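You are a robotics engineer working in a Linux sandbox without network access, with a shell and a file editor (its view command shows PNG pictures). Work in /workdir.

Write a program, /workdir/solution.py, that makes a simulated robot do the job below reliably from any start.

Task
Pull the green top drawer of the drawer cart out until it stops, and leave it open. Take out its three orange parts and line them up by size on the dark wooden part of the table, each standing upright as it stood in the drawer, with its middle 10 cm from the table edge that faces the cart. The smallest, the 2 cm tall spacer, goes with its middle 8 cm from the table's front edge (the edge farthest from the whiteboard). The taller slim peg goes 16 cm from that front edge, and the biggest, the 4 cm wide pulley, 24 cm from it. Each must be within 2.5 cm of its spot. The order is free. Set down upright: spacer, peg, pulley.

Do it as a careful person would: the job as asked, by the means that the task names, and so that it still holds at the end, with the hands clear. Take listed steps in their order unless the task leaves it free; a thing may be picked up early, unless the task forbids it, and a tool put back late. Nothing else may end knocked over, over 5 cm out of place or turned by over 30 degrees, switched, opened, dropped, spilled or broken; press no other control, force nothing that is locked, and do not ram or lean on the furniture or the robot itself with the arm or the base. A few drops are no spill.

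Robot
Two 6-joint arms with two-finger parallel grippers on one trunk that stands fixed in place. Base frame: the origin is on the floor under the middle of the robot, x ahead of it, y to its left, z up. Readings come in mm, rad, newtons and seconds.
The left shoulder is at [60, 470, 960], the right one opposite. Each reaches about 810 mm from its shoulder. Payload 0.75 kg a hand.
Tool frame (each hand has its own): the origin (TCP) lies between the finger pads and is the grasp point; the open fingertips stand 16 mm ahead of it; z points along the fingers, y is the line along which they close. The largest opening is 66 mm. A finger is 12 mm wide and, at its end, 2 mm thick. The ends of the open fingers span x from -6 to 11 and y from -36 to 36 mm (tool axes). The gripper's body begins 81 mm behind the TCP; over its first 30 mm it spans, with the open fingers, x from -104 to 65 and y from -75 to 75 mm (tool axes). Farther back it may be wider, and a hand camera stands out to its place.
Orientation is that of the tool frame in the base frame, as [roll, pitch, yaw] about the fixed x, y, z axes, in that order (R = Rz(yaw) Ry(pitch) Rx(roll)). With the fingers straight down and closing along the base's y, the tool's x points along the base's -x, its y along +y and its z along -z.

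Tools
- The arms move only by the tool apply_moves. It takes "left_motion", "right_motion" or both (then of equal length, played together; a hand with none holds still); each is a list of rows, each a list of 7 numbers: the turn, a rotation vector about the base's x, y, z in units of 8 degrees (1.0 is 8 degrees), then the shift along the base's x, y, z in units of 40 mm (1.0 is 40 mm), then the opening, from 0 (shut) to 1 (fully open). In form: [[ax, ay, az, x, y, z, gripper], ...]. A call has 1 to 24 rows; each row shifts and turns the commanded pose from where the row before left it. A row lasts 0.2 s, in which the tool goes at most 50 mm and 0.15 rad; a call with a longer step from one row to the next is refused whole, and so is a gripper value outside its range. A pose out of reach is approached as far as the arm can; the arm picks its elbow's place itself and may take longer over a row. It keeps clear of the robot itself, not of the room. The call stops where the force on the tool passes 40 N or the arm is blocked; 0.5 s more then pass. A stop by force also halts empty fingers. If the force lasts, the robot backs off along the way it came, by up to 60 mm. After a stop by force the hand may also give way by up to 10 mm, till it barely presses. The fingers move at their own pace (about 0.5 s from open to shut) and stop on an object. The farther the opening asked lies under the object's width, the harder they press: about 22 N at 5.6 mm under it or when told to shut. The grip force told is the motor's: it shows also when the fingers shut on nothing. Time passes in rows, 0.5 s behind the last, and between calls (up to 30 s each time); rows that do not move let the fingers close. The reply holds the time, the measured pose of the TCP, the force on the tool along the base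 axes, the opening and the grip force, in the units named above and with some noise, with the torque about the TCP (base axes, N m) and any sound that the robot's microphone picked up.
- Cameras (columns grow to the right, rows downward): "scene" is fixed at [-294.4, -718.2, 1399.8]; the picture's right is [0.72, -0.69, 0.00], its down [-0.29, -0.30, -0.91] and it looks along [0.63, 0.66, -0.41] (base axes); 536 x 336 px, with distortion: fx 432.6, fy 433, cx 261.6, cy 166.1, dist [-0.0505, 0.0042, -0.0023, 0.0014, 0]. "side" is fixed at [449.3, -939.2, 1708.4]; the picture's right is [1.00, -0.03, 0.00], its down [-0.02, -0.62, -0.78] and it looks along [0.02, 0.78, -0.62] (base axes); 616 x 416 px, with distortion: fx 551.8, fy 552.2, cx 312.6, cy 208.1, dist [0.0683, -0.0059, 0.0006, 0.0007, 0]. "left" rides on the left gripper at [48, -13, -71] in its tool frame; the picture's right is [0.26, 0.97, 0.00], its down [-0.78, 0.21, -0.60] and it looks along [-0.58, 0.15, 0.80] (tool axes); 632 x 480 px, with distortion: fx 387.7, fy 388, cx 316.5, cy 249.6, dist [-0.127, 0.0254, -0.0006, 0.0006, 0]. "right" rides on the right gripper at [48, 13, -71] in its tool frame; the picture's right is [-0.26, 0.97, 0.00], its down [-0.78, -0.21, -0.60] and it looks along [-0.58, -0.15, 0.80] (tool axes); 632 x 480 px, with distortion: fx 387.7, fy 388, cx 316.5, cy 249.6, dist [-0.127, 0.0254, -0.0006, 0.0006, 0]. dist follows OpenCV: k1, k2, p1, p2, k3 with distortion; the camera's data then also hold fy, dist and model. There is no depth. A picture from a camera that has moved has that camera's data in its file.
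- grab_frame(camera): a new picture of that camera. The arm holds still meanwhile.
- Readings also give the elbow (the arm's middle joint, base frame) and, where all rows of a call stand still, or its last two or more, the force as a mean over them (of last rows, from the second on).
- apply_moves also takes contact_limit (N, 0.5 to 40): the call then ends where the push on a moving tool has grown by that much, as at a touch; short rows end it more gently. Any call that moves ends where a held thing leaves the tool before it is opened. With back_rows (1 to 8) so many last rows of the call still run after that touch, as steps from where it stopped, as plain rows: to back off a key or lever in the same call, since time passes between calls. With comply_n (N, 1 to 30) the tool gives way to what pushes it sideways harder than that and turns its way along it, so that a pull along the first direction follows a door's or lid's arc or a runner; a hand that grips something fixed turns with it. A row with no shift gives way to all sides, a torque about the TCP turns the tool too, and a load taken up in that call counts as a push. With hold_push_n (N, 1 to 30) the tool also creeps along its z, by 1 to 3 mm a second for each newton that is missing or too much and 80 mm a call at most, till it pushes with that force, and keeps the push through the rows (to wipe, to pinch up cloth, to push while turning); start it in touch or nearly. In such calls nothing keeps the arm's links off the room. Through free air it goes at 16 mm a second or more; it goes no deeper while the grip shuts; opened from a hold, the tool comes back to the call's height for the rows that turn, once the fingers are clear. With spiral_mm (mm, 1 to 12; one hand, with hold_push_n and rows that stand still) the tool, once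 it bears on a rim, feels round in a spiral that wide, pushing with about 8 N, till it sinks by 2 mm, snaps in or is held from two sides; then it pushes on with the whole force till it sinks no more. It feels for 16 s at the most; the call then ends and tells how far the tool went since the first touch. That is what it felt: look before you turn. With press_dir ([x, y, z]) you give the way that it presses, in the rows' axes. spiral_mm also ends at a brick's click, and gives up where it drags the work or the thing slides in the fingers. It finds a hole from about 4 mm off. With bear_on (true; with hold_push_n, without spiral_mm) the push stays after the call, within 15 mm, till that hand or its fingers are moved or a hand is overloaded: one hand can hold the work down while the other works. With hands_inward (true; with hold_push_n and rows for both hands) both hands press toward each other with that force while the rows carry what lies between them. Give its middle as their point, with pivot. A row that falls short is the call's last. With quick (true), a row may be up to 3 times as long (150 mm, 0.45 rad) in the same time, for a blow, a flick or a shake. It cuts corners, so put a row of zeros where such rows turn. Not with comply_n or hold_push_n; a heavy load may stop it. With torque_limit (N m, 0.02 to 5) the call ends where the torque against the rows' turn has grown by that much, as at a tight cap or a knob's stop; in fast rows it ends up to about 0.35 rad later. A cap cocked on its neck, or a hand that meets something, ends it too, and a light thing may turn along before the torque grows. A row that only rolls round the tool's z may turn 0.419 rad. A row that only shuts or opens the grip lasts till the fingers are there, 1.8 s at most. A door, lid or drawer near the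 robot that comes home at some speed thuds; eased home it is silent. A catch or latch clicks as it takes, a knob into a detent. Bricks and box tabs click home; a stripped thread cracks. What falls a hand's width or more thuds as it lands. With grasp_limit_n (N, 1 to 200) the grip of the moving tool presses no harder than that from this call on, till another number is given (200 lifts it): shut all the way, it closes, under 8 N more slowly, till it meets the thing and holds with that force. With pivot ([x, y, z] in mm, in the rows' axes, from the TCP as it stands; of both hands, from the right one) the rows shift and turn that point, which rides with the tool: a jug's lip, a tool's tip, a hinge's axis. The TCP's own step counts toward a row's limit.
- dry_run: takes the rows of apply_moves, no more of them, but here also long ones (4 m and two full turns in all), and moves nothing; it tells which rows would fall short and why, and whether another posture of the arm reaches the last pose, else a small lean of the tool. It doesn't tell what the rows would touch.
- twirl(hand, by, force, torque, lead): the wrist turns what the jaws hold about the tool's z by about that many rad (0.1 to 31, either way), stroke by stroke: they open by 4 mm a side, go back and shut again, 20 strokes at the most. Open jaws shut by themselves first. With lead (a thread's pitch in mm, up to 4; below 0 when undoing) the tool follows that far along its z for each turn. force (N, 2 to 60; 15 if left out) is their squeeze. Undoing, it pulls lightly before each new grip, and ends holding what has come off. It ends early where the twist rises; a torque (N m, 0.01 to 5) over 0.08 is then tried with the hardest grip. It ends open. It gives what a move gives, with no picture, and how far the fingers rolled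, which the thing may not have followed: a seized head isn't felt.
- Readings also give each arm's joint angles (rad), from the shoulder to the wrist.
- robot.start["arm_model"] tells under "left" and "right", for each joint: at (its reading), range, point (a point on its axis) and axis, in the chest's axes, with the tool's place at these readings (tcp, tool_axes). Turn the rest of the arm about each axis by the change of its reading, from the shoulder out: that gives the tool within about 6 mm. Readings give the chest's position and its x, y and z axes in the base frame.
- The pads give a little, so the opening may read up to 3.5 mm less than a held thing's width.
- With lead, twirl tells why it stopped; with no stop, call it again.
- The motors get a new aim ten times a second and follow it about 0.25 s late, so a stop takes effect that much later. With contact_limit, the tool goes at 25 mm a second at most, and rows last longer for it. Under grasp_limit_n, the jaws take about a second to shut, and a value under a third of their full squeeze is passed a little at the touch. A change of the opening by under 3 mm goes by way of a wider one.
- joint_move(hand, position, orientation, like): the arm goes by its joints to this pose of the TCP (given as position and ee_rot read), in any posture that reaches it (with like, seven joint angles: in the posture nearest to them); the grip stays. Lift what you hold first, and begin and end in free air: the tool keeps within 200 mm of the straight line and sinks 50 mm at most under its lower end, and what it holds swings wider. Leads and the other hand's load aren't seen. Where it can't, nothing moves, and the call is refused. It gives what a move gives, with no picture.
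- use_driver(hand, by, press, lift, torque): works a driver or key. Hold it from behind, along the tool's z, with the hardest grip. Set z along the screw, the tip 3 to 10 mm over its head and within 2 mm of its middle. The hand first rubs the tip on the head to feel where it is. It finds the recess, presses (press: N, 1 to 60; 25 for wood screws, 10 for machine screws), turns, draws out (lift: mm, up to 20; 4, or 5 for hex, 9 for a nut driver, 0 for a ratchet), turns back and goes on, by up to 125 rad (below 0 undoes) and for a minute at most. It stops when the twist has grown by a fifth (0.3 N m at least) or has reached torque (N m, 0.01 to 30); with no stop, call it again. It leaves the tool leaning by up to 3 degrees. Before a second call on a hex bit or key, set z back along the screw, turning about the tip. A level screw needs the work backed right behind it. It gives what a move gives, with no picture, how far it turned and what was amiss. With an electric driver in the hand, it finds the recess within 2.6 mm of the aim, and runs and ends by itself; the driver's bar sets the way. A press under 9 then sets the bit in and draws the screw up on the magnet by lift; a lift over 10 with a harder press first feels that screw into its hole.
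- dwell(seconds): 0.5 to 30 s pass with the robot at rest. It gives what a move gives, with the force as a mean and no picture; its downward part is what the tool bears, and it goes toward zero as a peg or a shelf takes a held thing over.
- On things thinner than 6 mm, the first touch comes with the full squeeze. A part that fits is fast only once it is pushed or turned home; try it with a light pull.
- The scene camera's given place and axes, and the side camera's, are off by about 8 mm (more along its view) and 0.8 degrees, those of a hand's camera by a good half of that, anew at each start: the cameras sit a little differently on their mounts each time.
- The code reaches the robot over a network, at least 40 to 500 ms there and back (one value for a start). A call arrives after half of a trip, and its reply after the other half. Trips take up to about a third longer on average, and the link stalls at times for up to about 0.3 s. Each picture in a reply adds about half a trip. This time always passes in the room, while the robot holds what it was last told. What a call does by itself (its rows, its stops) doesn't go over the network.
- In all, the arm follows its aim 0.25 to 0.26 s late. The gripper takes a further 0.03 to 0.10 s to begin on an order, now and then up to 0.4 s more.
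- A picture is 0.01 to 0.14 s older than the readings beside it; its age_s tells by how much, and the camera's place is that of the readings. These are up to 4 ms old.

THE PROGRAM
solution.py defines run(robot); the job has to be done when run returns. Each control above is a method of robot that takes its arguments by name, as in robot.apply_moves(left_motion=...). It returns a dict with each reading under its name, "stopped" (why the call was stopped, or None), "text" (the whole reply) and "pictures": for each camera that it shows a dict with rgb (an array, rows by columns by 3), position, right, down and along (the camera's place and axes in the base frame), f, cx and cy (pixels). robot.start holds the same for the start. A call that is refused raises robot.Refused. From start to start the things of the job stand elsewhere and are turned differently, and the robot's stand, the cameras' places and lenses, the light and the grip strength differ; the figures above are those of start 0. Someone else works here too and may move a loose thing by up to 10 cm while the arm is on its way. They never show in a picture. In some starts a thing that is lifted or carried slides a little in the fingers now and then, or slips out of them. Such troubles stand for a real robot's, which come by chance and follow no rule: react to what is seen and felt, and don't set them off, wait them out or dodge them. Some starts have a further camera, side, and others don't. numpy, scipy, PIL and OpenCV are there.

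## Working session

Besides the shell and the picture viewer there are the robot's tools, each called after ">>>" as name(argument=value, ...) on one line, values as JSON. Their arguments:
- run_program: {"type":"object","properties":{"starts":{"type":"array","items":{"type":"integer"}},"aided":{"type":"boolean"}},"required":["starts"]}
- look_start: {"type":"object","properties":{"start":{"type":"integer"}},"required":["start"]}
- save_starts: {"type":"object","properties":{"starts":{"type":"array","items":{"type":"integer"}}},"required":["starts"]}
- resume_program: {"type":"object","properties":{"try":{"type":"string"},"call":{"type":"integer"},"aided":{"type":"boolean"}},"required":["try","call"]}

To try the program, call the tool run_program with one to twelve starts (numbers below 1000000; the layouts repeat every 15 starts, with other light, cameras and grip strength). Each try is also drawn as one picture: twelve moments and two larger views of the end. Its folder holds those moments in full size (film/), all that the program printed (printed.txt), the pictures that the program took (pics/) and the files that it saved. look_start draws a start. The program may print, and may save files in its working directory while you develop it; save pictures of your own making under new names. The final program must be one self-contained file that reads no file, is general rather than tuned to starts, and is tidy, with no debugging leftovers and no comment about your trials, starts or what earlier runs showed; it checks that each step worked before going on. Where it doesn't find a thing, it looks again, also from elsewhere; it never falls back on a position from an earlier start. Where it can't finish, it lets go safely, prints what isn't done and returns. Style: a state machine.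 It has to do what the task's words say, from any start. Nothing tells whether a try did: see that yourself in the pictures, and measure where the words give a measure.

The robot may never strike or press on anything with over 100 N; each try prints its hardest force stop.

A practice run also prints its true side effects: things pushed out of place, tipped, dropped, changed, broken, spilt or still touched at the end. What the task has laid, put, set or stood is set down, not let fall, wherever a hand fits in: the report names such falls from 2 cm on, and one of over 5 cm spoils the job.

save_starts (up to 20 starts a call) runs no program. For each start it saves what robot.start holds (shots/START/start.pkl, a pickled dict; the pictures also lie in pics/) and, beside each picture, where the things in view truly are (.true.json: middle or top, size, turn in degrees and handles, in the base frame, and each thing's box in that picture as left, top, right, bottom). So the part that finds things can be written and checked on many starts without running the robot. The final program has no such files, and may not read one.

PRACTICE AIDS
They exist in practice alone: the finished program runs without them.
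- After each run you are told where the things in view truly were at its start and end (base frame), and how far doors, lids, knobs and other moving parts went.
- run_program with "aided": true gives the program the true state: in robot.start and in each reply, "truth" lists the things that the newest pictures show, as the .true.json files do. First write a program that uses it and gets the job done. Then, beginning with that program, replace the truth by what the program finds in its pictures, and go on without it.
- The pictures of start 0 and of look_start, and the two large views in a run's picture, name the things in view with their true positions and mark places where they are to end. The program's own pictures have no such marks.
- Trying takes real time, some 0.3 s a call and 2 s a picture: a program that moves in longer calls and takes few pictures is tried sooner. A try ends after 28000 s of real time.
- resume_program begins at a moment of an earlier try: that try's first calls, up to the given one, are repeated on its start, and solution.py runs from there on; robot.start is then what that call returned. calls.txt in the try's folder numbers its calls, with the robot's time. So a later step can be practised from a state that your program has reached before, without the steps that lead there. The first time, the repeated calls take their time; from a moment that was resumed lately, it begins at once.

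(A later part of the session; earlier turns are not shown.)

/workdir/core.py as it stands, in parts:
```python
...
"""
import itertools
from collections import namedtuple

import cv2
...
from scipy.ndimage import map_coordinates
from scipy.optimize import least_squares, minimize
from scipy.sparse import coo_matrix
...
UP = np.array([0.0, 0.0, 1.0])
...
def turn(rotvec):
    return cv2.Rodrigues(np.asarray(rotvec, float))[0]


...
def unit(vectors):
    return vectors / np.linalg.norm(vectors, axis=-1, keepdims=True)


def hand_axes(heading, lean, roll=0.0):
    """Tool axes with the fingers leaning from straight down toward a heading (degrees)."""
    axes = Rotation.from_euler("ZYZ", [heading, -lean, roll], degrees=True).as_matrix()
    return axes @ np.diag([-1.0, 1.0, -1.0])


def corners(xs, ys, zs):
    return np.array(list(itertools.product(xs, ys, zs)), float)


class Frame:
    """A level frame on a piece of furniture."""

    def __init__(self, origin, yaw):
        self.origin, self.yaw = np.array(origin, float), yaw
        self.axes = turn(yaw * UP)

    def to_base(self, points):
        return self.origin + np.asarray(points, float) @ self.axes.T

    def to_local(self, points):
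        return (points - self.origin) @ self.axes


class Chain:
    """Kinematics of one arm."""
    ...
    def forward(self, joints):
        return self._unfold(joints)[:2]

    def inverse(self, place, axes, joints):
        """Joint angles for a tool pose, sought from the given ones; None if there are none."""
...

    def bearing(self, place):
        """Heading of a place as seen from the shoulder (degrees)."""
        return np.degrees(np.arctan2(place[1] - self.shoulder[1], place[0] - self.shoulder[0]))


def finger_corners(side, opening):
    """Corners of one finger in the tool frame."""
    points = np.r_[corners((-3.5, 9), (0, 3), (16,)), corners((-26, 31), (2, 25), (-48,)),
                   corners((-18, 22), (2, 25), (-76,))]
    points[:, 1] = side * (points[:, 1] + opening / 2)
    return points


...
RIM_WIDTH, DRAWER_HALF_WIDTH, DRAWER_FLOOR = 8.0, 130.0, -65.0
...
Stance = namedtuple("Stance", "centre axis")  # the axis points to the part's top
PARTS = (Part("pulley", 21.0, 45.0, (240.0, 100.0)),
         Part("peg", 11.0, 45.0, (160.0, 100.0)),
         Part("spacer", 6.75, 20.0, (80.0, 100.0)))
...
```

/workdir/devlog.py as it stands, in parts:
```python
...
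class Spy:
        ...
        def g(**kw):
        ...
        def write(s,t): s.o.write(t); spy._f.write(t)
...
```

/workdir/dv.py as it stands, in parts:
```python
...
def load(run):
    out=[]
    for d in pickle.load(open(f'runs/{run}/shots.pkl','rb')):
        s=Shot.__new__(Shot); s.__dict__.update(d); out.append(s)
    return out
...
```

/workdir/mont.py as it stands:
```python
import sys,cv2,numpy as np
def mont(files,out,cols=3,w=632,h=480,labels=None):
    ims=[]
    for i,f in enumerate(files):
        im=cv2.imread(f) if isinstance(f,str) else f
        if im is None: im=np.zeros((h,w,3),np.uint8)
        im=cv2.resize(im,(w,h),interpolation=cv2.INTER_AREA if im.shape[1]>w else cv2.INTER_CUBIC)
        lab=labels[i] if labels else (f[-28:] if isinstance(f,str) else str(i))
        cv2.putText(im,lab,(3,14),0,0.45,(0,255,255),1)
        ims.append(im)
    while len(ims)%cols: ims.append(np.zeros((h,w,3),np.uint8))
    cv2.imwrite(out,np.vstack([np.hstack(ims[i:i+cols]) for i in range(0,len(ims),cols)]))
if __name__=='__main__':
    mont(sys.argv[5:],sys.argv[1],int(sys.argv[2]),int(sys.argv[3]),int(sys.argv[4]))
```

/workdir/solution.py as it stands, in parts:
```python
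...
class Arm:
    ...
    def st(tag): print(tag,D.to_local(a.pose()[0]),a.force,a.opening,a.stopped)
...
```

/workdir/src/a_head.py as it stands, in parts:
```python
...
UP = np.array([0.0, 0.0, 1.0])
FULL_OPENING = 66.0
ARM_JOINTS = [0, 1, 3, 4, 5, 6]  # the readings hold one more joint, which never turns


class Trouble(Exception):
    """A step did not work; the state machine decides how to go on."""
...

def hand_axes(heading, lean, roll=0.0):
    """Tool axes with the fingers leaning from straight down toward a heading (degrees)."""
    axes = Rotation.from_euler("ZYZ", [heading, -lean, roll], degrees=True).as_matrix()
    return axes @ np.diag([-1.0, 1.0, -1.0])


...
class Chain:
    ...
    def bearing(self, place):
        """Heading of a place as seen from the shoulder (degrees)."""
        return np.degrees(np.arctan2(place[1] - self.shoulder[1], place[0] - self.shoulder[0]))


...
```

View /workdir/runs/007_start8/film.png

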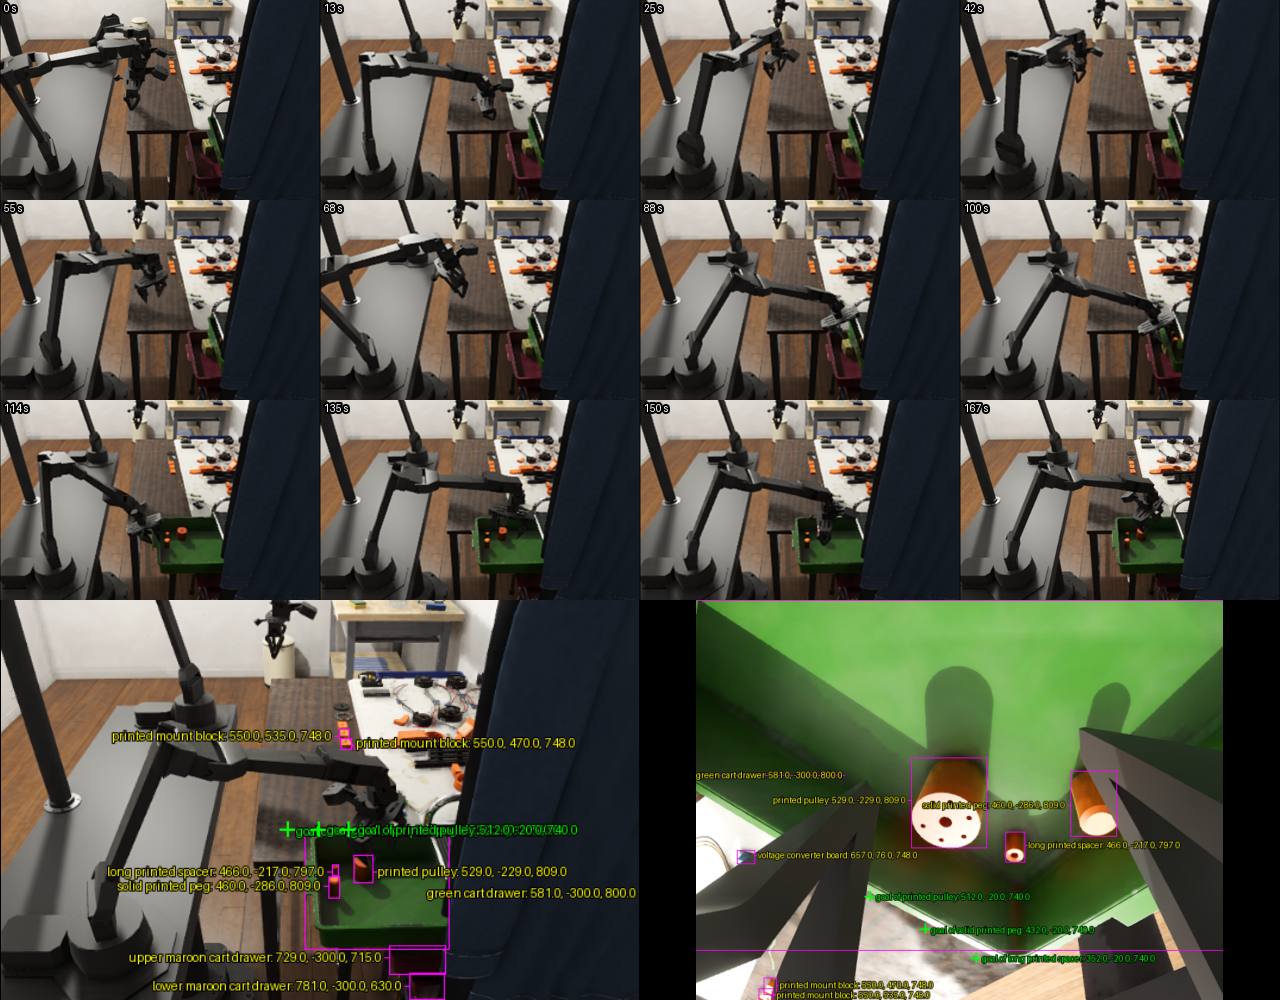

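```bash
cd /workdir && python3 - <<'E'
import re
p='src/a_head.py'; s=open(p).read()
s=s.replace('''    def bearing(self, place):''','''    def posture(self, place, axes):
        """Joint angles for a tool pose with the elbow up and the wrist bent down, or None."""
        arm = [np.radians(self.bearing(place - 200 * axes[:, 2])), 0.4, 1.4]
        wrist = self.forward(np.r_[arm, 0, 0, 0])[1].T @ axes
        rolls = np.arctan2(wrist[1, 2], wrist[0, 2]), np.arctan2(wrist[2, 1], -wrist[2, 0])
        guess = np.r_[arm, rolls[0], np.arccos(wrist[2, 2]), rolls[1]]
        return self.inverse(place, axes, np.clip(guess, *self.limits.T))

    def bearing(self, place):''')
s=s.replace('''class Frame:''','''def lattice(low, high, spacing):
    """Points that fill a box."""
    return corners(*(np.linspace(start, end, int(np.ceil((end - start) / spacing)) + 1)
                     for start, end in zip(low, high)))


class Frame:''')
s=s.replace("from scipy.optimize import least_squares, minimize","from scipy.optimize import minimize")
s=s.replace("import itertools\nfrom collections import namedtuple\n","import enum\nimport functools\nimport itertools\nfrom collections import Counter, namedtuple\n")
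open(p,'w').write(s)
E
cat > src/f_plan.py <<'E'
# ---------------------------------------------------------------------------- planning

Hold = namedtuple("Hold", "cost place axes opening")  # the hand's pose at a part, and how far it opens
NO_HOLD = Hold(np.inf, None, None, None)
HOVER = 50.0  # how far behind a hold the hand stops to look
RIGHTING_LEAN = -40  # degrees; a lying part that is taken so stands up when the hand swings over


def cheapest(holds):
    return min(holds, key=lambda hold: hold.cost, default=NO_HOLD)


@functools.lru_cache(maxsize=None)
def hand_points(opening):
    """Points of the fingers, their rail, both camera housings and the wrist, in the tool frame."""
    points = [lattice((-20, -77, -106), (20, 77, -76), 16), lattice((41, -1, -95), (69, 27, -67), 14),
              lattice((-113, -27, -148), (-55, 27, -99), 18), lattice((-32, -32, -235), (32, 32, -110), 32)]
    for side in (-1, 1):
        tip, root, mount = finger_corners(side, opening).reshape(3, 2, 2, 3)
        edges = np.r_[np.linspace(tip, root, 10), np.linspace(root, mount, 3)[1:]]
        points.append(np.linspace(edges[:, 0], edges[:, 1], 5).reshape(-1, 3))
    return np.concatenate(points)


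class Room:
    """What the hand has to keep clear of once the drawer is open."""
    PLATFORM = [((-500, -900, 0), (210, 900, 835))]
    CART = [((-8, -138, -99), (6, 138, 0)), ((-25, -50, -99), (0, 50, 0)),  # front wall, handle
            ((-8, 124, -99), (300, 138, 0)), ((-8, -138, -99), (300, -124, 0)),  # side walls
            ((-8, -138, -900), (300, 138, DRAWER_FLOOR - 6)), ((252, -175, -900), (700, 175, 24)),  # floor, body
            ((266, -175, 0), (700, 175, 50)), ((320, -900, 0), (700, 175, 900))]  # load, all beyond
    TABLE = [((0, 0, -900), (1000, 1200, -6)), ((345, 0, 0), (1000, 1200, 40))]  # top, clutter

    def __init__(self, drawer, table):
        self.drawer, self.table, self.stances = drawer, table, {}

    def gaps(self, points, ignored=None):
        """How near the points come to each obstacle."""
        points, gaps = points.reshape(-1, 3), []
        for local, boxes in ((points, self.PLATFORM), (self.drawer.to_local(points), self.CART),
                             (self.table.to_local(points), self.TABLE)):
            for low, high in boxes:
                outside = local - np.clip(local, low, high)
                gaps.append(np.sqrt(np.einsum("ij,ij->i", outside, outside).min()))
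        for part, (centre, axis) in self.stances.items():
            if part is not ignored:
                along = (points - centre) @ axis
                across = np.linalg.norm(points - centre - along[:, None] * axis, axis=1)
                gaps.append(np.hypot(np.maximum(np.abs(along) - part.height / 2, 0),
                                     np.maximum(across - part.radius, 0)).min())
        return np.array(gaps)

    def approach(self, place, axes):
        """The way to a hold: a place above the drawer's rim, and the place below that to look from."""
        hover = place - HOVER * axes[:, 2]
        return np.r_[hover[:2], max(hover[2], self.drawer.origin[2] + 50)], hover

    def miss(self, part):
        """How far a part stands from its spot; infinite if it lies or has not been found."""
        stance = self.stances.get(part)
        if stance is None or stance.axis[2] < 0.9:
            return np.inf
        return np.linalg.norm(self.table.to_local(stance.centre)[:2] - part.spot)


class Planner:
    """Chooses how to take a part, how to set it down and which way to go between."""
    SPARE_SPOTS = [(50, 55), (120, 50), (190, 50), (45, 150), (115, 150)]

    def __init__(self, chain, room):
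        self.chain, self.room = chain, room

    def strain(self, joints, least_bend=0.3):
        """Cost of a posture: it grows as elbow or wrist straighten, and is infinite near a limit."""
        if joints is None or np.abs(joints - self.chain.limits.T).min() < 0.15:
            return np.inf
        elbow, forearm_roll, bend, roll = joints[2:]
        if elbow < 0.4 or bend < least_bend:
            return np.inf
        return (0.66 / elbow) ** 4 + (0.5 / bend) ** 2 + 0.2 * forearm_roll ** 2 + 0.1 * roll ** 2

    def _rated(self, place, axes, opening, cost=0.0):
        top, hover = self.room.approach(place, axes)
        way = np.r_[np.linspace(place, hover, 4), [top]]
        gaps = self.room.gaps(way[:, None] + hand_points(opening) @ axes.T)
        if gaps.min() < 2:
            return NO_HOLD
        strain = max(self.strain(self.chain.posture(each, axes)) for each in (place, top))
        return Hold(cost + ((9 / gaps) ** 2).sum() + strain, place, axes, opening)

    def _grasp(self, part, stance, heading, lean):
        """The hold on a part from one direction, with the fingertips just above what it rests on."""
        axes = hand_axes(heading, lean)
        floor = stance.centre[2] - (part.height / 2 if stance.axis[2] > 0.7 else part.radius)
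        place = stance.centre - axes @ (2.5, 0, 3)
        place[2] = max(place[2], floor + 3 - (finger_corners(1, 0) @ axes[2]).min())
        eye = place + axes @ (48, 13, -71 - HOVER)
        hidden = self.room.gaps(np.linspace(eye, stance.centre, 30), part).min() < 2
        width = part.height if abs(axes[:, 1] @ stance.axis) > 0.7 else 2 * part.radius
        return cheapest(self._rated(place, axes, width + play, 4 * hidden + (lean / 40) ** 2) for play in (20, 12))

    def _releases(self, part, held, spot, up, rise, cost):
        """Holds that set a held part on the table, with a direction of the tool frame pointing up."""
        ahead = unit(np.cross((0, 1, 0), up))
        width = part.height if abs(held.axis[1]) > 0.7 else 2 * part.radius
        for heading in np.radians(np.arange(0, 360, 15)):
            axes = turn(heading * UP) @ [ahead, np.cross(up, ahead), up]
            place = self.room.table.to_base((*spot, rise)) - axes @ held.centre
            if np.linalg.norm(place - 200 * axes[:, 2] - self.chain.shoulder) < 600:
                yield self._rated(place, axes, width + 16, cost)

    def stand(self, part, held, spot):
        """The best way to stand a held part on a spot; from a slight tilt it rights itself."""
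        return cheapest(hold for tilt in (0, -0.1, 0.1, -0.2, 0.2) for hold in self._releases(
            part, held, spot, turn((0, tilt, 0)) @ held.axis,
            part.height / 2 * np.cos(tilt) + part.radius * np.sin(abs(tilt)), 30 * abs(tilt)))

    def lay(self, part, held, spot):
        """The best way to lay a held part on a spot so that it can be stood up from there."""
        up, holds = unit(held.axis * held.axis[2] - (0, 0, 1)), []
        for hold in self._releases(part, held, spot, up, part.radius, 0.0):
            if hold.cost < np.inf:
                stance = Stance(hold.place + hold.axes @ held.centre, hold.axes @ held.axis)
                heading = np.degrees(np.arctan2(stance.axis[1], stance.axis[0]))
                holds.append(hold._replace(cost=hold.cost + self._grasp(part, stance, heading, RIGHTING_LEAN).cost))
        return cheapest(holds)

    def _destinations(self, part):
        """Where a part may go, best first: to its spot, or to a spare one for a better grasp."""
        return (self.stand, [part.spot]), (self.stand, self.SPARE_SPOTS), (self.lay, [part.spot, *self.SPARE_SPOTS])

    def release(self, part, held):
        """The hold in which to let go of a part, given its stance in the tool frame."""
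        for way, spots in self._destinations(part):
            hold = cheapest(way(part, held, spot) for spot in spots)
            if hold.cost < np.inf:
                break
        return hold

    def grasp(self, part):
        """The hold in which to take a part; its cost includes that of setting the part down."""
        stance = self.room.stances[part]
        standing = stance.axis[2] > 0.7
        headings = np.degrees(np.arctan2(stance.axis[1], stance.axis[0])) + np.arange(0, 360, 15 if standing else 90)
        groups = [headings] if standing else headings[:, None]
        grasps = [cheapest(self._grasp(part, stance, heading, lean) for heading in group)
                  for group in groups for lean in (RIGHTING_LEAN, -30, -15, 0, 12, 22, 30, 37, 43, 49)]
        grasps = [(grasp, Stance((stance.centre - grasp.place) @ grasp.axes, stance.axis @ grasp.axes))
                  for grasp in grasps if grasp.cost < np.inf]
        del self.room.stances[part]
        for detours, (way, spots) in enumerate(self._destinations(part)[:2 if standing else 3]):
            best = cheapest(grasp._replace(cost=grasp.cost + 100 * detours + way(part, held, spot).cost)
                            for grasp, held in grasps for spot in spots)
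            if best.cost < np.inf:
                break
        self.room.stances[part] = stance
        return best


E
cat > build.sh <<'E'
cd /workdir; cat src/a_head.py src/b_cam.py src/c_furn.py src/d_parts.py src/e_arm.py src/f_plan.py > core.py
[ -f src/g_job.py ] && cat core.py src/g_job.py > final.py
E
sh build.sh
cat > layouts.py <<'E'
import json,glob,numpy as np,pickle
def layouts():
    L={}
    for s in range(20):
        T=L.setdefault(s%15,{})
        for f in glob.glob(f'shots/{s}/pics/*.true.json'):
            j=json.load(open(f)); j=j if isinstance(j,list) else j.get('things',j)
            for t in j: T[t['name']]=t
    return L
if __name__=='__main__':
    for s,T in layouts().items(): print(s,[T.get(k,{}).get('centre') for k in ('green cart drawer','printed pulley','solid printed peg','long printed spacer')])
E
python3 layouts.py
```

```text
0 [[865.0, -250.0, 800.0], [820.0, -192.0, 809.0], [761.0, -239.0, 809.0], [742.0, -197.0, 797.0]]
1 [[815.0, -250.0, 800.0], [799.0, -236.0, 809.0], [722.0, -297.0, 809.0], [689.0, -151.0, 797.0]]
2 [[815.0, -250.0, 800.0], [801.0, -281.0, 809.0], [723.0, -313.0, 809.0], [722.0, -180.0, 797.0]]
3 [[815.0, -250.0, 800.0], None, [753.0, -339.0, 809.0], [694.0, -163.0, 797.0]]
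4 [[815.0, -200.0, 800.0], [795.0, -176.0, 809.0], [756.0, -292.0, 809.0], None]
5 [[815.0, -250.0, 800.0], [782.0, -173.0, 809.0], [763.0, -315.0, 809.0], None]
6 [[815.0, -250.0, 800.0], [797.0, -154.0, 809.0], [736.0, -302.0, 809.0], [731.0, -173.0, 797.0]]
7 [[815.0, -250.0, 800.0], [757.0, -201.0, 809.0], [684.0, -257.0, 809.0], None]
8 [[815.0, -300.0, 800.0], [763.0, -229.0, 809.0], [694.0, -286.0, 809.0], [700.0, -217.0, 797.0]]
9 [[815.0, -300.0, 800.0], [798.0, -217.0, 809.0], [740.0, -288.0, 809.0], [735.0, -215.0, 797.0]]
10 [[815.0, -200.0, 800.0], None, [762.0, -309.0, 809.0], None]
11 [[815.0, -200.0, 800.0], None, [752.0, -259.0, 809.0], None]
12 [[815.0, -250.0, 800.0], [765.0, -261.0, 809.0], [744.0, -362.0, 809.0], None]
13 [[815.0, -250.0, 800.0], [820.0, -204.0, 809.0], [764.0, -308.0, 809.0], None]
14 [[815.0, -300.0, 800.0], None, [725.0, -297.0, 809.0], [708.0, -249.0, 797.0]]
```

```bash
cd /workdir && nproc && cat > tp.py <<'E'
import os; os.environ['OMP_NUM_THREADS']='1'; os.environ['OPENBLAS_NUM_THREADS']='1'
from dv import *
from layouts import layouts
import time, multiprocessing as mp
ch=Chain(pickle.load(open('shots/0/start.pkl','rb')),'right')
def desc(h,R):
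    if h.cost==np.inf: return 'NONE'
    y=h.axes[:,1]; hd=np.degrees(np.arctan2(-y[0],y[1])); ln=np.degrees(np.arcsin(-h.axes[2,0]))
    return f"c{h.cost:.0f} h{hd:.0f} l{ln:.0f} o{h.opening:.0f} q{np.degrees(ch.posture(h.place,h.axes)[2:]).astype(int)}"
def setup(s):
    T=layouts()[s]; c=np.array(T['green cart drawer']['centre']); rng=np.random.default_rng(s)
    D=Frame([c[0]-159-234,c[1],852],0); Tb=Frame([c[0]-542,c[1]+180,740],0); R=Room(D,Tb)
    for p,k,df in zip(PARTS,('printed pulley','solid printed peg','long printed spacer'),([140,40,-42.5],[0,0,0],[50,85,-55])):
        R.stances[p]=Stance(np.array(T[k]['centre'])-[234,0,0] if k in T else D.to_base(df),UP)
    return R,Planner(ch,R)
def one(s):
    out=''
    for order in ([2,0,1],[2,1,0],[0,1,2]):
        R,P=setup(s); t=time.time(); out+=f'{s} {order}'
        for i in order:
            p=PARTS[i]; g=P.grasp(p); st=R.stances.pop(p)
            r=P.release(p,Stance((st.centre-g.place)@g.axes,st.axis@g.axes)) if g.cost<np.inf else g
            out+=f' | {desc(g,R)} > {desc(r,R)}' if order==[2,0,1] else f' {g.cost:.0f}/{r.cost:.0f}'
            R.stances[p]=Stance(R.table.to_base([*p.spot,p.height/2]),UP)
        out+=f' {time.time()-t:.0f}s; '
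    return out
if __name__=='__main__':
    for o in mp.Pool().imap(one,range(15)): print(o,flush=True)
E
timeout 550 python3 tp.py
```

```text
2
0 [2, 0, 1] | c15 h-165 l12 o26 q[  53    3   84 -165] > c2 h60 l12 o30 q[52  1 56 -5] | c103 h60 l12 o62 q[ 54   7  63 -37] > c1 h45 l12 o58 q[75 -3 46 13] | c5 h120 l30 o42 q[  66   30   75 -114] > c1 h30 l30 o38 q[ 54 -17  39  34] 19s; 0 [2, 1, 0] 15/2 5/1 103/1 16s; 0 [0, 1, 2] 103/1 5/1 6/2 19s; 
1 [2, 0, 1] | c14 h135 l37 o26 q[  67   35   78 -121] > c2 h135 l37 o30 q[  54   40   67 -104] | c5 h-30 l37 o62 q[ 80 -46  49  94] > c2 h30 l37 o58 q[ 54 -24  31  38] | c4 h-0 l-15 o42 q[74  5 77 17] > c2 h-150 l-15 o38 q[  48   -7   57 -151] 8s; 1 [2, 1, 0] 14/2 4/2 7/3 9s; 1 [0, 1, 2] 5/2 4/2 14/3 9s; 
2 [2, 0, 1] | c4 h90 l12 o34 q[ 80  12  54 -66] > c2 h75 l12 o30 q[ 64   4  51 -18] | c5 h-60 l37 o62 q[ 67 -39  70 109] > c2 h30 l37 o58 q[ 54 -24  31  38] | c4 h15 l-15 o42 q[75  1 77  4] > c2 h-150 l-15 o38 q[  48   -7   57 -151] 10s; 2 [2, 1, 0] 4/2 4/2 6/3 11s; 2 [0, 1, 2] 5/2 4/2 4/2 11s; 
3 [2, 0, 1] | c8 h135 l37 o34 q[  67   34   79 -122] > c2 h135 l37 o30 q[  54   40   67 -104] | c5 h90 l37 o62 q[ 72  43  57 -97] > c2 h30 l37 o58 q[ 54 -24  31  38] | c4 h-90 l22 o42 q[ 78 -21  70 122] > c1 h30 l22 o38 q[ 57 -13  46  33] 9s; 3 [2, 1, 0] 8/2 4/1 6/3 9s; 3 [0, 1, 2] 5/2 4/1 8/2 9s; 
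4 [2, 0, 1] | c6 h120 l30 o34 q[  67   32   67 -103] > c2 h90 l30 o30 q[ 65  26  36 -51] | c103 h45 l12 o62 q[ 63   3  57 -17] > c1 h45 l12 o58 q[68 -4 49 21] | c5 h-90 l30 o42 q[ 65 -25  82 128] > c2 h60 l30 o38 q[52  4 37 -7] 17s; 4 [2, 1, 0] 6/2 5/1 103/1 15s; 4 [0, 1, 2] 103/1 5/2 6/2 26s; 
5 [2, 0, 1] | c8 h105 l22 o26 q[ 82  26  55 -91] > c2 h-0 l22 o30 q[ 62 -24  55  78] | c5 h90 l37 o62 q[ 73  43  54 -94] > c2 h30 l37 o58 q[ 54 -24  31  38] | c4 h-90 l22 o42 q[ 71 -20  74 123] > c1 h30 l22 o38 q[ 57 -13  46  33] 11s; 5 [2, 1, 0] 8/2 4/1 6/3 15s; 5 [0, 1, 2] 5/2 4/1 6/2 18s; 
6 [2, 0, 1] | c5 h90 l12 o34 q[ 76  12  56 -65] > c2 h75 l12 o30 q[ 64   4  51 -18] | c5 h90 l37 o62 q[ 65  41  56 -90] > c2 h30 l37 o58 q[ 54 -24  31  38] | c4 h60 l-15 o42 q[ 73  -8  75 -32] > c2 h-150 l-15 o38 q[  48   -7   57 -151] 17s; 6 [2, 1, 0] 5/2 4/2 7/3 16s; 6 [0, 1, 2] 5/2 4/2 4/2 17s; 
7 [2, 0, 1] | c12 h120 l12 o26 q[ 76  13  62 -94] > c2 h75 l12 o30 q[ 64   4  51 -18] | c5 h120 l37 o62 q[  61   36   78 -114] > c2 h30 l37 o58 q[ 54 -24  31  38] | c5 h180 l22 o42 q[  75    9   81 -158] > c1 h30 l22 o38 q[ 57 -13  46  33] 14s; 7 [2, 1, 0] 12/2 5/1 6/3 14s; 7 [0, 1, 2] 5/2 5/1 6/2 17s; 
8 [2, 0, 1] | c11 h165 l22 o26 q[  68   14   81 -143] > c2 h-15 l22 o30 q[ 73 -26  55  94] | c4 h105 l22 o62 q[ 73  24  63 -97] > c1 h45 l22 o58 q[53  0 45  0] | c3 h-0 l-15 o42 q[82  5 73 19] > c1 h180 l-15 o38 q[  60  -14   57 -118] 22s; 8 [2, 1, 0] 11/2 4/1 4/1 21s; 8 [0, 1, 2] 4/1 3/1 6/2 23s; 
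9 [2, 0, 1] | c6 h90 l12 o34 q[ 82  13  54 -71] > c2 h90 l12 o30 q[ 78   9  46 -41] | c4 h90 l22 o62 q[ 66  23  60 -81] > c1 h45 l22 o58 q[53  0 45  0] | c3 h90 l12 o42 q[ 89  14  53 -80] > c1 h30 l12 o38 q[61 -5 53 24] 22s; 9 [2, 1, 0] 6/2 3/1 4/1 21s; 9 [0, 1, 2] 4/1 3/1 4/2 24s; 
10 [2, 0, 1] | c7 h120 l30 o34 q[  67   32   67 -103] > c2 h90 l30 o30 q[ 65  26  36 -51] | c103 h45 l12 o62 q[ 59   3  59 -15] > c1 h45 l12 o58 q[68 -4 49 21] | c12 h-90 l30 o42 q[ 66 -26  81 126] > c2 h60 l30 o38 q[52  4 37 -7] 25s; 10 [2, 1, 0] 7/2 12/1 103/1 21s; 10 [0, 1, 2] 103/1 12/2 6/2 25s; 
11 [2, 0, 1] | c7 h120 l30 o34 q[  67   32   67 -103] > c2 h90 l30 o30 q[ 65  26  36 -51] | c103 h45 l12 o62 q[ 59   3  59 -15] > c1 h45 l12 o58 q[68 -4 49 21] | c5 h-45 l30 o42 q[ 86 -36  55 102] > c2 h60 l30 o38 q[52  4 37 -7] 27s; 11 [2, 1, 0] 7/2 5/1 103/1 25s; 11 [0, 1, 2] 103/1 5/2 6/2 26s; 
12 [2, 0, 1] | c7 h-45 l-30 o34 q[65 28 77 60] > c3 h-90 l-30 o30 q[ 82  35  30 115] | c6 h-75 l37 o62 q[ 62 -34  82 121] > c2 h30 l37 o58 q[ 54 -24  31  38] | NONE > NONE 13s; 12 [2, 1, 0] 7/3 inf/inf 7/3 12s; 12 [0, 1, 2] 6/2 inf/inf 6/2 12s; 
13 [2, 0, 1] | c6 h135 l30 o34 q[  66   28   76 -118] > c2 h-15 l30 o30 q[ 55 -32  65  98] | c6 h90 l37 o62 q[ 62  41  61 -93] > c2 h30 l37 o58 q[ 54 -24  31  38] | c4 h-45 l22 o42 q[ 89 -27  51  88] > c1 h30 l22 o38 q[ 57 -13  46  33] 19s; 13 [2, 1, 0] 6/2 4/1 6/3 17s; 13 [0, 1, 2] 6/2 4/1 6/2 18s; 
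14 [2, 0, 1] | c6 h30 l-15 o34 q[70  0 79 -1] > c2 h-30 l-15 o30 q[63 16 65 73] | c4 h60 l22 o62 q[ 83  21  43 -56] > c1 h45 l22 o58 q[53  0 45  0] | c3 h-0 l-15 o42 q[73  5 77 17] > c1 h180 l-15 o38 q[  60  -14   57 -118] 19s; 14 [2, 1, 0] 6/2 3/1 4/1 18s; 14 [0, 1, 2] 4/1 3/1 4/1 22s; 
```

```bash
cd /workdir && python3 - <<'E'
p='src/f_plan.py'; s=open(p).read()
a=s.index('    def strain(self'); 
s=s[:a]+'''    def _strain(self, joints):
        """Cost of a posture: it grows as elbow or wrist straighten, and is infinite near a limit."""
        if joints is None or np.abs(joints - self.chain.limits.T).min() < 0.05:
            return np.inf
        elbow, forearm_roll, bend, roll = joints[2:]
        if elbow < 0.4 or bend < 0.25:
            return np.inf
        return (0.66 / elbow) ** 4 + (0.5 / bend) ** 2 + 0.2 * forearm_roll ** 2 + (roll / 2.5) ** 4

    def _best(self, holds):
        """The cheapest of the holds, once nearness to obstacles and strain are added to their cost."""
        best = NO_HOLD
        for cost, place, axes, opening in sorted(holds, key=lambda hold: hold.cost):
            if cost >= best.cost:
                break
            top, hover = self.room.approach(place, axes)
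            way = np.r_[np.linspace(place, hover, 4), [top]]
            gaps = self.room.gaps(way[:, None] + hand_points(opening) @ axes.T)
            cost += ((9 / gaps) ** 2).sum() if gaps.min() > 1.5 else np.inf
            for each in (place, top):
                cost += self._strain(self.chain.posture(each, axes)) / 2 if cost < best.cost else np.inf
            best = cheapest([best, Hold(cost, place, axes, opening)])
        return best

    def _grasps(self, part, stance, headings, lean):
        """Holds on a part from the given directions, with the fingertips above what it rests on."""
        floor = stance.centre[2] - (part.height / 2 if stance.axis[2] > 0.7 else part.radius)
        for heading in headings:
            axes = hand_axes(heading, lean)
            width = part.height if abs(axes[:, 1] @ stance.axis) > 0.7 else 2 * part.radius
            eye = stance.centre + axes @ (CAMERA_SEAT - (0, 0, HOVER))
            hidden = self.room.gaps(np.linspace(eye, stance.centre, 30), part).min() < 2
            for (on_pad, shallow), (play, tight) in itertools.product(self.PAD_POINTS, self.FINGER_PLAYS):
                place = stance.centre - axes @ on_pad
                place[2] = max(place[2], floor + 3 - (finger_corners(1, 0) @ axes[2]).min())
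                yield Hold(shallow + tight + 4 * hidden + (lean / 40) ** 2, place, axes, width + play)

    def _releases(self, part, held, spot, up, rise, cost=0.0):
        """Holds that set a held part on the table, with a direction of the tool frame pointing up."""
        ahead = unit(np.cross((0, 1, 0), up))
        width = part.height if abs(held.axis[1]) > 0.7 else 2 * part.radius
        for heading in np.radians(np.arange(0, 360, 12)):
            axes = turn(heading * UP) @ [ahead, np.cross(up, ahead), up]
            place = self.room.table.to_base((*spot, rise)) - axes @ held.centre
            if np.linalg.norm(place - 200 * axes[:, 2] - self.chain.shoulder) < 600:
                yield Hold(cost, place, axes, width + 16)

    def _stand(self, part, held, spot):
        """The best way to stand a held part on a spot; from a slight tilt it rights itself."""
        return self._best(hold for tilt in (0, -0.1, 0.1, -0.2, 0.2) for hold in self._releases(
            part, held, spot, turn((0, tilt, 0)) @ held.axis,
            part.height / 2 * np.cos(tilt) + part.radius * np.sin(abs(tilt)), 30 * abs(tilt)))

    def _lay(self, part, held, spot):
        """The best way to lay a held part on a spot so that it can be stood up from there."""
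        holds = []
        for hold in self._releases(part, held, spot, unit(held.axis * held.axis[2] - UP), part.radius):
            stance = Stance(hold.place + hold.axes @ held.centre, hold.axes @ held.axis)
            righting = self._best(self._grasps(part, stance, [heading_of(stance.axis)], RIGHTING_LEAN))
            holds.append(hold._replace(cost=righting.cost))
        return self._best(holds)

    def _destinations(self, part):
        """Where a part may go, best first: to its spot, or to a spare one for a better grasp."""
        spare = self.SPARE_SPOTS
        return (self._stand, [part.spot]), (self._stand, spare), (self._lay, [part.spot, *spare])

    def release(self, part, held):
        """The hold in which to let go of a part, given its stance in the tool frame."""
        for way, spots in self._destinations(part):
            hold = cheapest(way(part, held, spot) for spot in spots)
            if hold.cost < np.inf:
                break
        return hold

    def grasp(self, part):
        """The hold in which to take a part; its cost includes that of setting the part down."""
        stance = self.room.stances[part]
        standing = stance.axis[2] > 0.7
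        groups = [np.arange(0, 360, 15)] if standing else heading_of(stance.axis) + np.c_[0:360:90]
        grasps = [self._best(self._grasps(part, stance, headings, lean))
                  for headings in groups for lean in self.LEANS]
        best = NO_HOLD
        del self.room.stances[part]
        for detours, (way, spots) in enumerate(self._destinations(part)[:2 if standing else 3]):
            for grasp, spot in itertools.product(sorted(grasps, key=lambda hold: hold.cost), spots):
                cost = grasp.cost + self.DETOUR_COST * detours
                if cost < best.cost:
                    held = Stance((stance.centre - grasp.place) @ grasp.axes, stance.axis @ grasp.axes)
                    best = cheapest([best, grasp._replace(cost=cost + way(part, held, spot).cost)])
        self.room.stances[part] = stance
        return best

    def route(self, joints, place, axes, points):
        """Poses that lead from a posture to a pose in free air and keep the tool's points clear."""
        start, goal = self.chain.forward(joints)[0], self.chain.posture(place, axes)
        if goal is None:
            raise Trouble("a pose is out of the arm's reach")
        for straightness in (1.0, 0.5, 0.0):
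            poses = []
            for share in np.linspace(0, 1, 11)[1:-1]:
                between = joints + share * (goal - joints)
                tcp, tool = self.chain.forward(between)
                tcp += straightness * (start + share * (place - start) - tcp)
                while self.room.gaps(tcp + points @ tool.T).min() < 14 and tcp[2] < 1200:
                    tcp[2] += 8
                between = self.chain.inverse(tcp, tool, between)
                if between is None or between[2] < 0.33 or between[4] < 0.12:
                    break
                poses.append((tcp, tool))
            else:
                return poses
        raise Trouble("there is no clear way for the hand")


'''
s=s.replace('''(45, 150), (115, 150)]
''','''(45, 150), (115, 150)]
    LEANS = (RIGHTING_LEAN, -30, -15, 0, 12, 22, 30, 37, 43, 49)
    PAD_POINTS = [((2.5, 0, 3), 0), ((-0.5, 0, 10), 5), ((5.5, 0, 10), 5)]  # for the part's middle, with cost
    FINGER_PLAYS = [(20, 0), (12, 1)]  # how much wider than the part the fingers open, with cost
    DETOUR_COST = 40
''')
open(p,'w').write(s)
p='src/a_head.py'; s=open(p).read()
s=s.replace('''def hand_axes(''','''def heading_of(direction):
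    return np.degrees(np.arctan2(direction[1], direction[0]))


def hand_axes(''')
s=s.replace("return np.degrees(np.arctan2(place[1] - self.shoulder[1], place[0] - self.shoulder[0]))","return heading_of(place - self.shoulder)")
s=s.replace("FULL_OPENING = 66.0\n","FULL_OPENING = 66.0\nCAMERA_SEAT = np.array([48.0, 13.0, -71.0])  # in the tool frame\n")
open(p,'w').write(s)
E
sh build.sh; sed -i 's/for order in (\[2,0,1\],\[2,1,0\],\[0,1,2\])/for order in ([0,1,2],)/; s/order==\[2,0,1\]/1/' tp.py; timeout 550 python3 tp.py
```

```text
0 [0, 1, 2] | c8 h105 l43 o62 q[  44   44   77 -102] > c2 h36 l43 o58 q[ 46 -17  25  23] | c5 h135 l22 o42 q[  60   19   79 -121] > c1 h48 l22 o38 q[43  0 50  2] | c6 h180 l12 o34 q[  55    5   82 -152] > c2 h48 l12 o30 q[52 -1 56  8] 12s; 
1 [0, 1, 2] | c4 h-30 l30 o62 q[ 77 -35  50  84] > c1 h36 l30 o58 q[ 45 -10  41  19] | c4 h-0 l-15 o42 q[74  5 77 17] > c2 h-168 l-15 o38 q[  42  -11   63 -130] | c14 h135 l37 o34 q[  66   35   79 -121] > c2 h96 l37 o30 q[ 84  53  32 -88] 8s; 
2 [0, 1, 2] | c4 h-60 l30 o62 q[ 67 -32  68 104] > c1 h36 l30 o58 q[ 45 -10  41  19] | c4 h60 l-30 o42 q[ 64 -15  91 -29] > c1 h180 l-30 o38 q[  51  -31   56 -102] | c4 h90 l12 o34 q[ 80  12  54 -66] > c2 h24 l12 o30 q[61 -8 54 42] 6s; 
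3 [0, 1, 2] | c4 h75 l30 o62 q[ 78  34  46 -77] > c1 h36 l30 o58 q[ 45 -10  41  19] | c4 h-90 l22 o42 q[ 78 -21  70 122] > c1 h24 l22 o38 q[ 55 -15  49  41] | c8 h135 l37 o34 q[  67   34   79 -122] > c2 h96 l37 o30 q[ 83  52  32 -86] 7s; 
4 [0, 1, 2] | c7 h60 l43 o62 q[ 90  62  28 -89] > c3 h48 l43 o58 q[45 -5 24  6] | c5 h-90 l30 o42 q[ 65 -25  82 128] > c1 h36 l30 o38 q[ 49 -17  42  33] | c6 h120 l30 o34 q[  67   32   67 -103] > c2 h96 l30 o30 q[ 63  29  41 -58] 5s; 
5 [0, 1, 2] | c4 h90 l30 o62 q[ 70  33  55 -85] > c1 h36 l30 o58 q[ 45 -10  41  19] | c3 h-45 l22 o42 q[ 90 -27  50  88] > c1 h24 l22 o38 q[ 55 -15  49  41] | c6 h135 l30 o34 q[  66   28   76 -118] > c2 h-0 l30 o30 q[ 66 -35  53  88] 6s; 
6 [0, 1, 2] | c4 h90 l30 o62 q[ 61  32  58 -81] > c1 h36 l30 o58 q[ 45 -10  41  19] | c4 h-75 l22 o42 q[ 84 -23  65 115] > c1 h24 l22 o38 q[ 55 -15  49  41] | c4 h90 l12 o34 q[ 76  12  56 -65] > c2 h24 l12 o30 q[61 -8 54 42] 5s; 
7 [0, 1, 2] | c4 h105 l30 o62 q[  73   33   63 -101] > c1 h36 l30 o58 q[ 45 -10  41  19] | c5 h-0 l-30 o42 q[65 11 92 20] > c1 h180 l-30 o38 q[  51  -31   56 -102] | c6 h135 l30 o34 q[  66   28   76 -118] > c2 h-0 l30 o30 q[ 66 -35  53  88] 7s; 
8 [0, 1, 2] | c4 h105 l22 o62 q[ 73  24  63 -97] > c1 h36 l22 o58 q[52 -5 46 12] | c3 h-0 l-15 o42 q[82  5 73 19] > c1 h168 l-15 o38 q[  55  -15   62 -106] | c6 h135 l37 o34 q[  73   33   79 -128] > c2 h-36 l37 o30 q[ 57 -36  76 118] 6s; 
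9 [0, 1, 2] | c4 h90 l22 o62 q[ 66  23  60 -81] > c1 h36 l22 o58 q[52 -5 46 12] | c3 h90 l12 o42 q[ 89  14  53 -80] > c1 h24 l12 o38 q[61 -6 54 31] | c4 h90 l12 o34 q[ 82  13  54 -71] > c1 h-0 l12 o30 q[ 74 -13  52  68] 6s; 
10 [0, 1, 2] | c7 h90 l43 o62 q[ 68  50  56 -98] > c3 h48 l43 o58 q[45 -5 24  6] | c10 h-90 l30 o42 q[ 65 -25  82 126] > c1 h36 l30 o38 q[ 52 -17  41  34] | c6 h120 l30 o34 q[  67   32   67 -103] > c2 h96 l30 o30 q[ 63  29  41 -58] 8s; 
11 [0, 1, 2] | c7 h105 l43 o62 q[  52   45   72 -102] > c3 h48 l43 o58 q[45 -5 24  6] | c4 h-45 l30 o42 q[ 86 -36  55 102] > c1 h36 l30 o38 q[ 49 -17  42  33] | c6 h120 l30 o34 q[  67   32   67 -103] > c2 h96 l30 o30 q[ 63  29  41 -58] 9s; 
12 [0, 1, 2] | c4 h-45 l30 o62 q[ 83 -36  56 100] > c1 h36 l30 o58 q[ 45 -10  41  19] | c10 h-90 l22 o42 q[ 83 -21  68 122] > c1 h24 l22 o38 q[ 57 -15  48  41] | c6 h135 l30 o34 q[  66   28   76 -118] > c2 h-0 l30 o30 q[ 66 -35  53  88] 8s; 
13 [0, 1, 2] | c4 h45 l30 o62 q[ 80  20  31 -37] > c1 h36 l30 o58 q[ 45 -10  41  19] | c3 h-45 l22 o42 q[ 89 -27  51  88] > c1 h24 l22 o38 q[ 55 -15  49  41] | c6 h135 l30 o34 q[  66   28   76 -118] > c2 h-0 l30 o30 q[ 66 -35  53  88] 8s; 
14 [0, 1, 2] | c3 h60 l22 o62 q[ 83  21  43 -56] > c1 h36 l22 o58 q[52 -5 46 12] | c3 h90 l12 o42 q[ 94  14  51 -81] > c1 h24 l12 o38 q[61 -6 54 31] | c4 h-0 l-0 o34 q[88  0 56 27] > c1 h12 l-0 o30 q[65  0 62 44] 7s; 
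```

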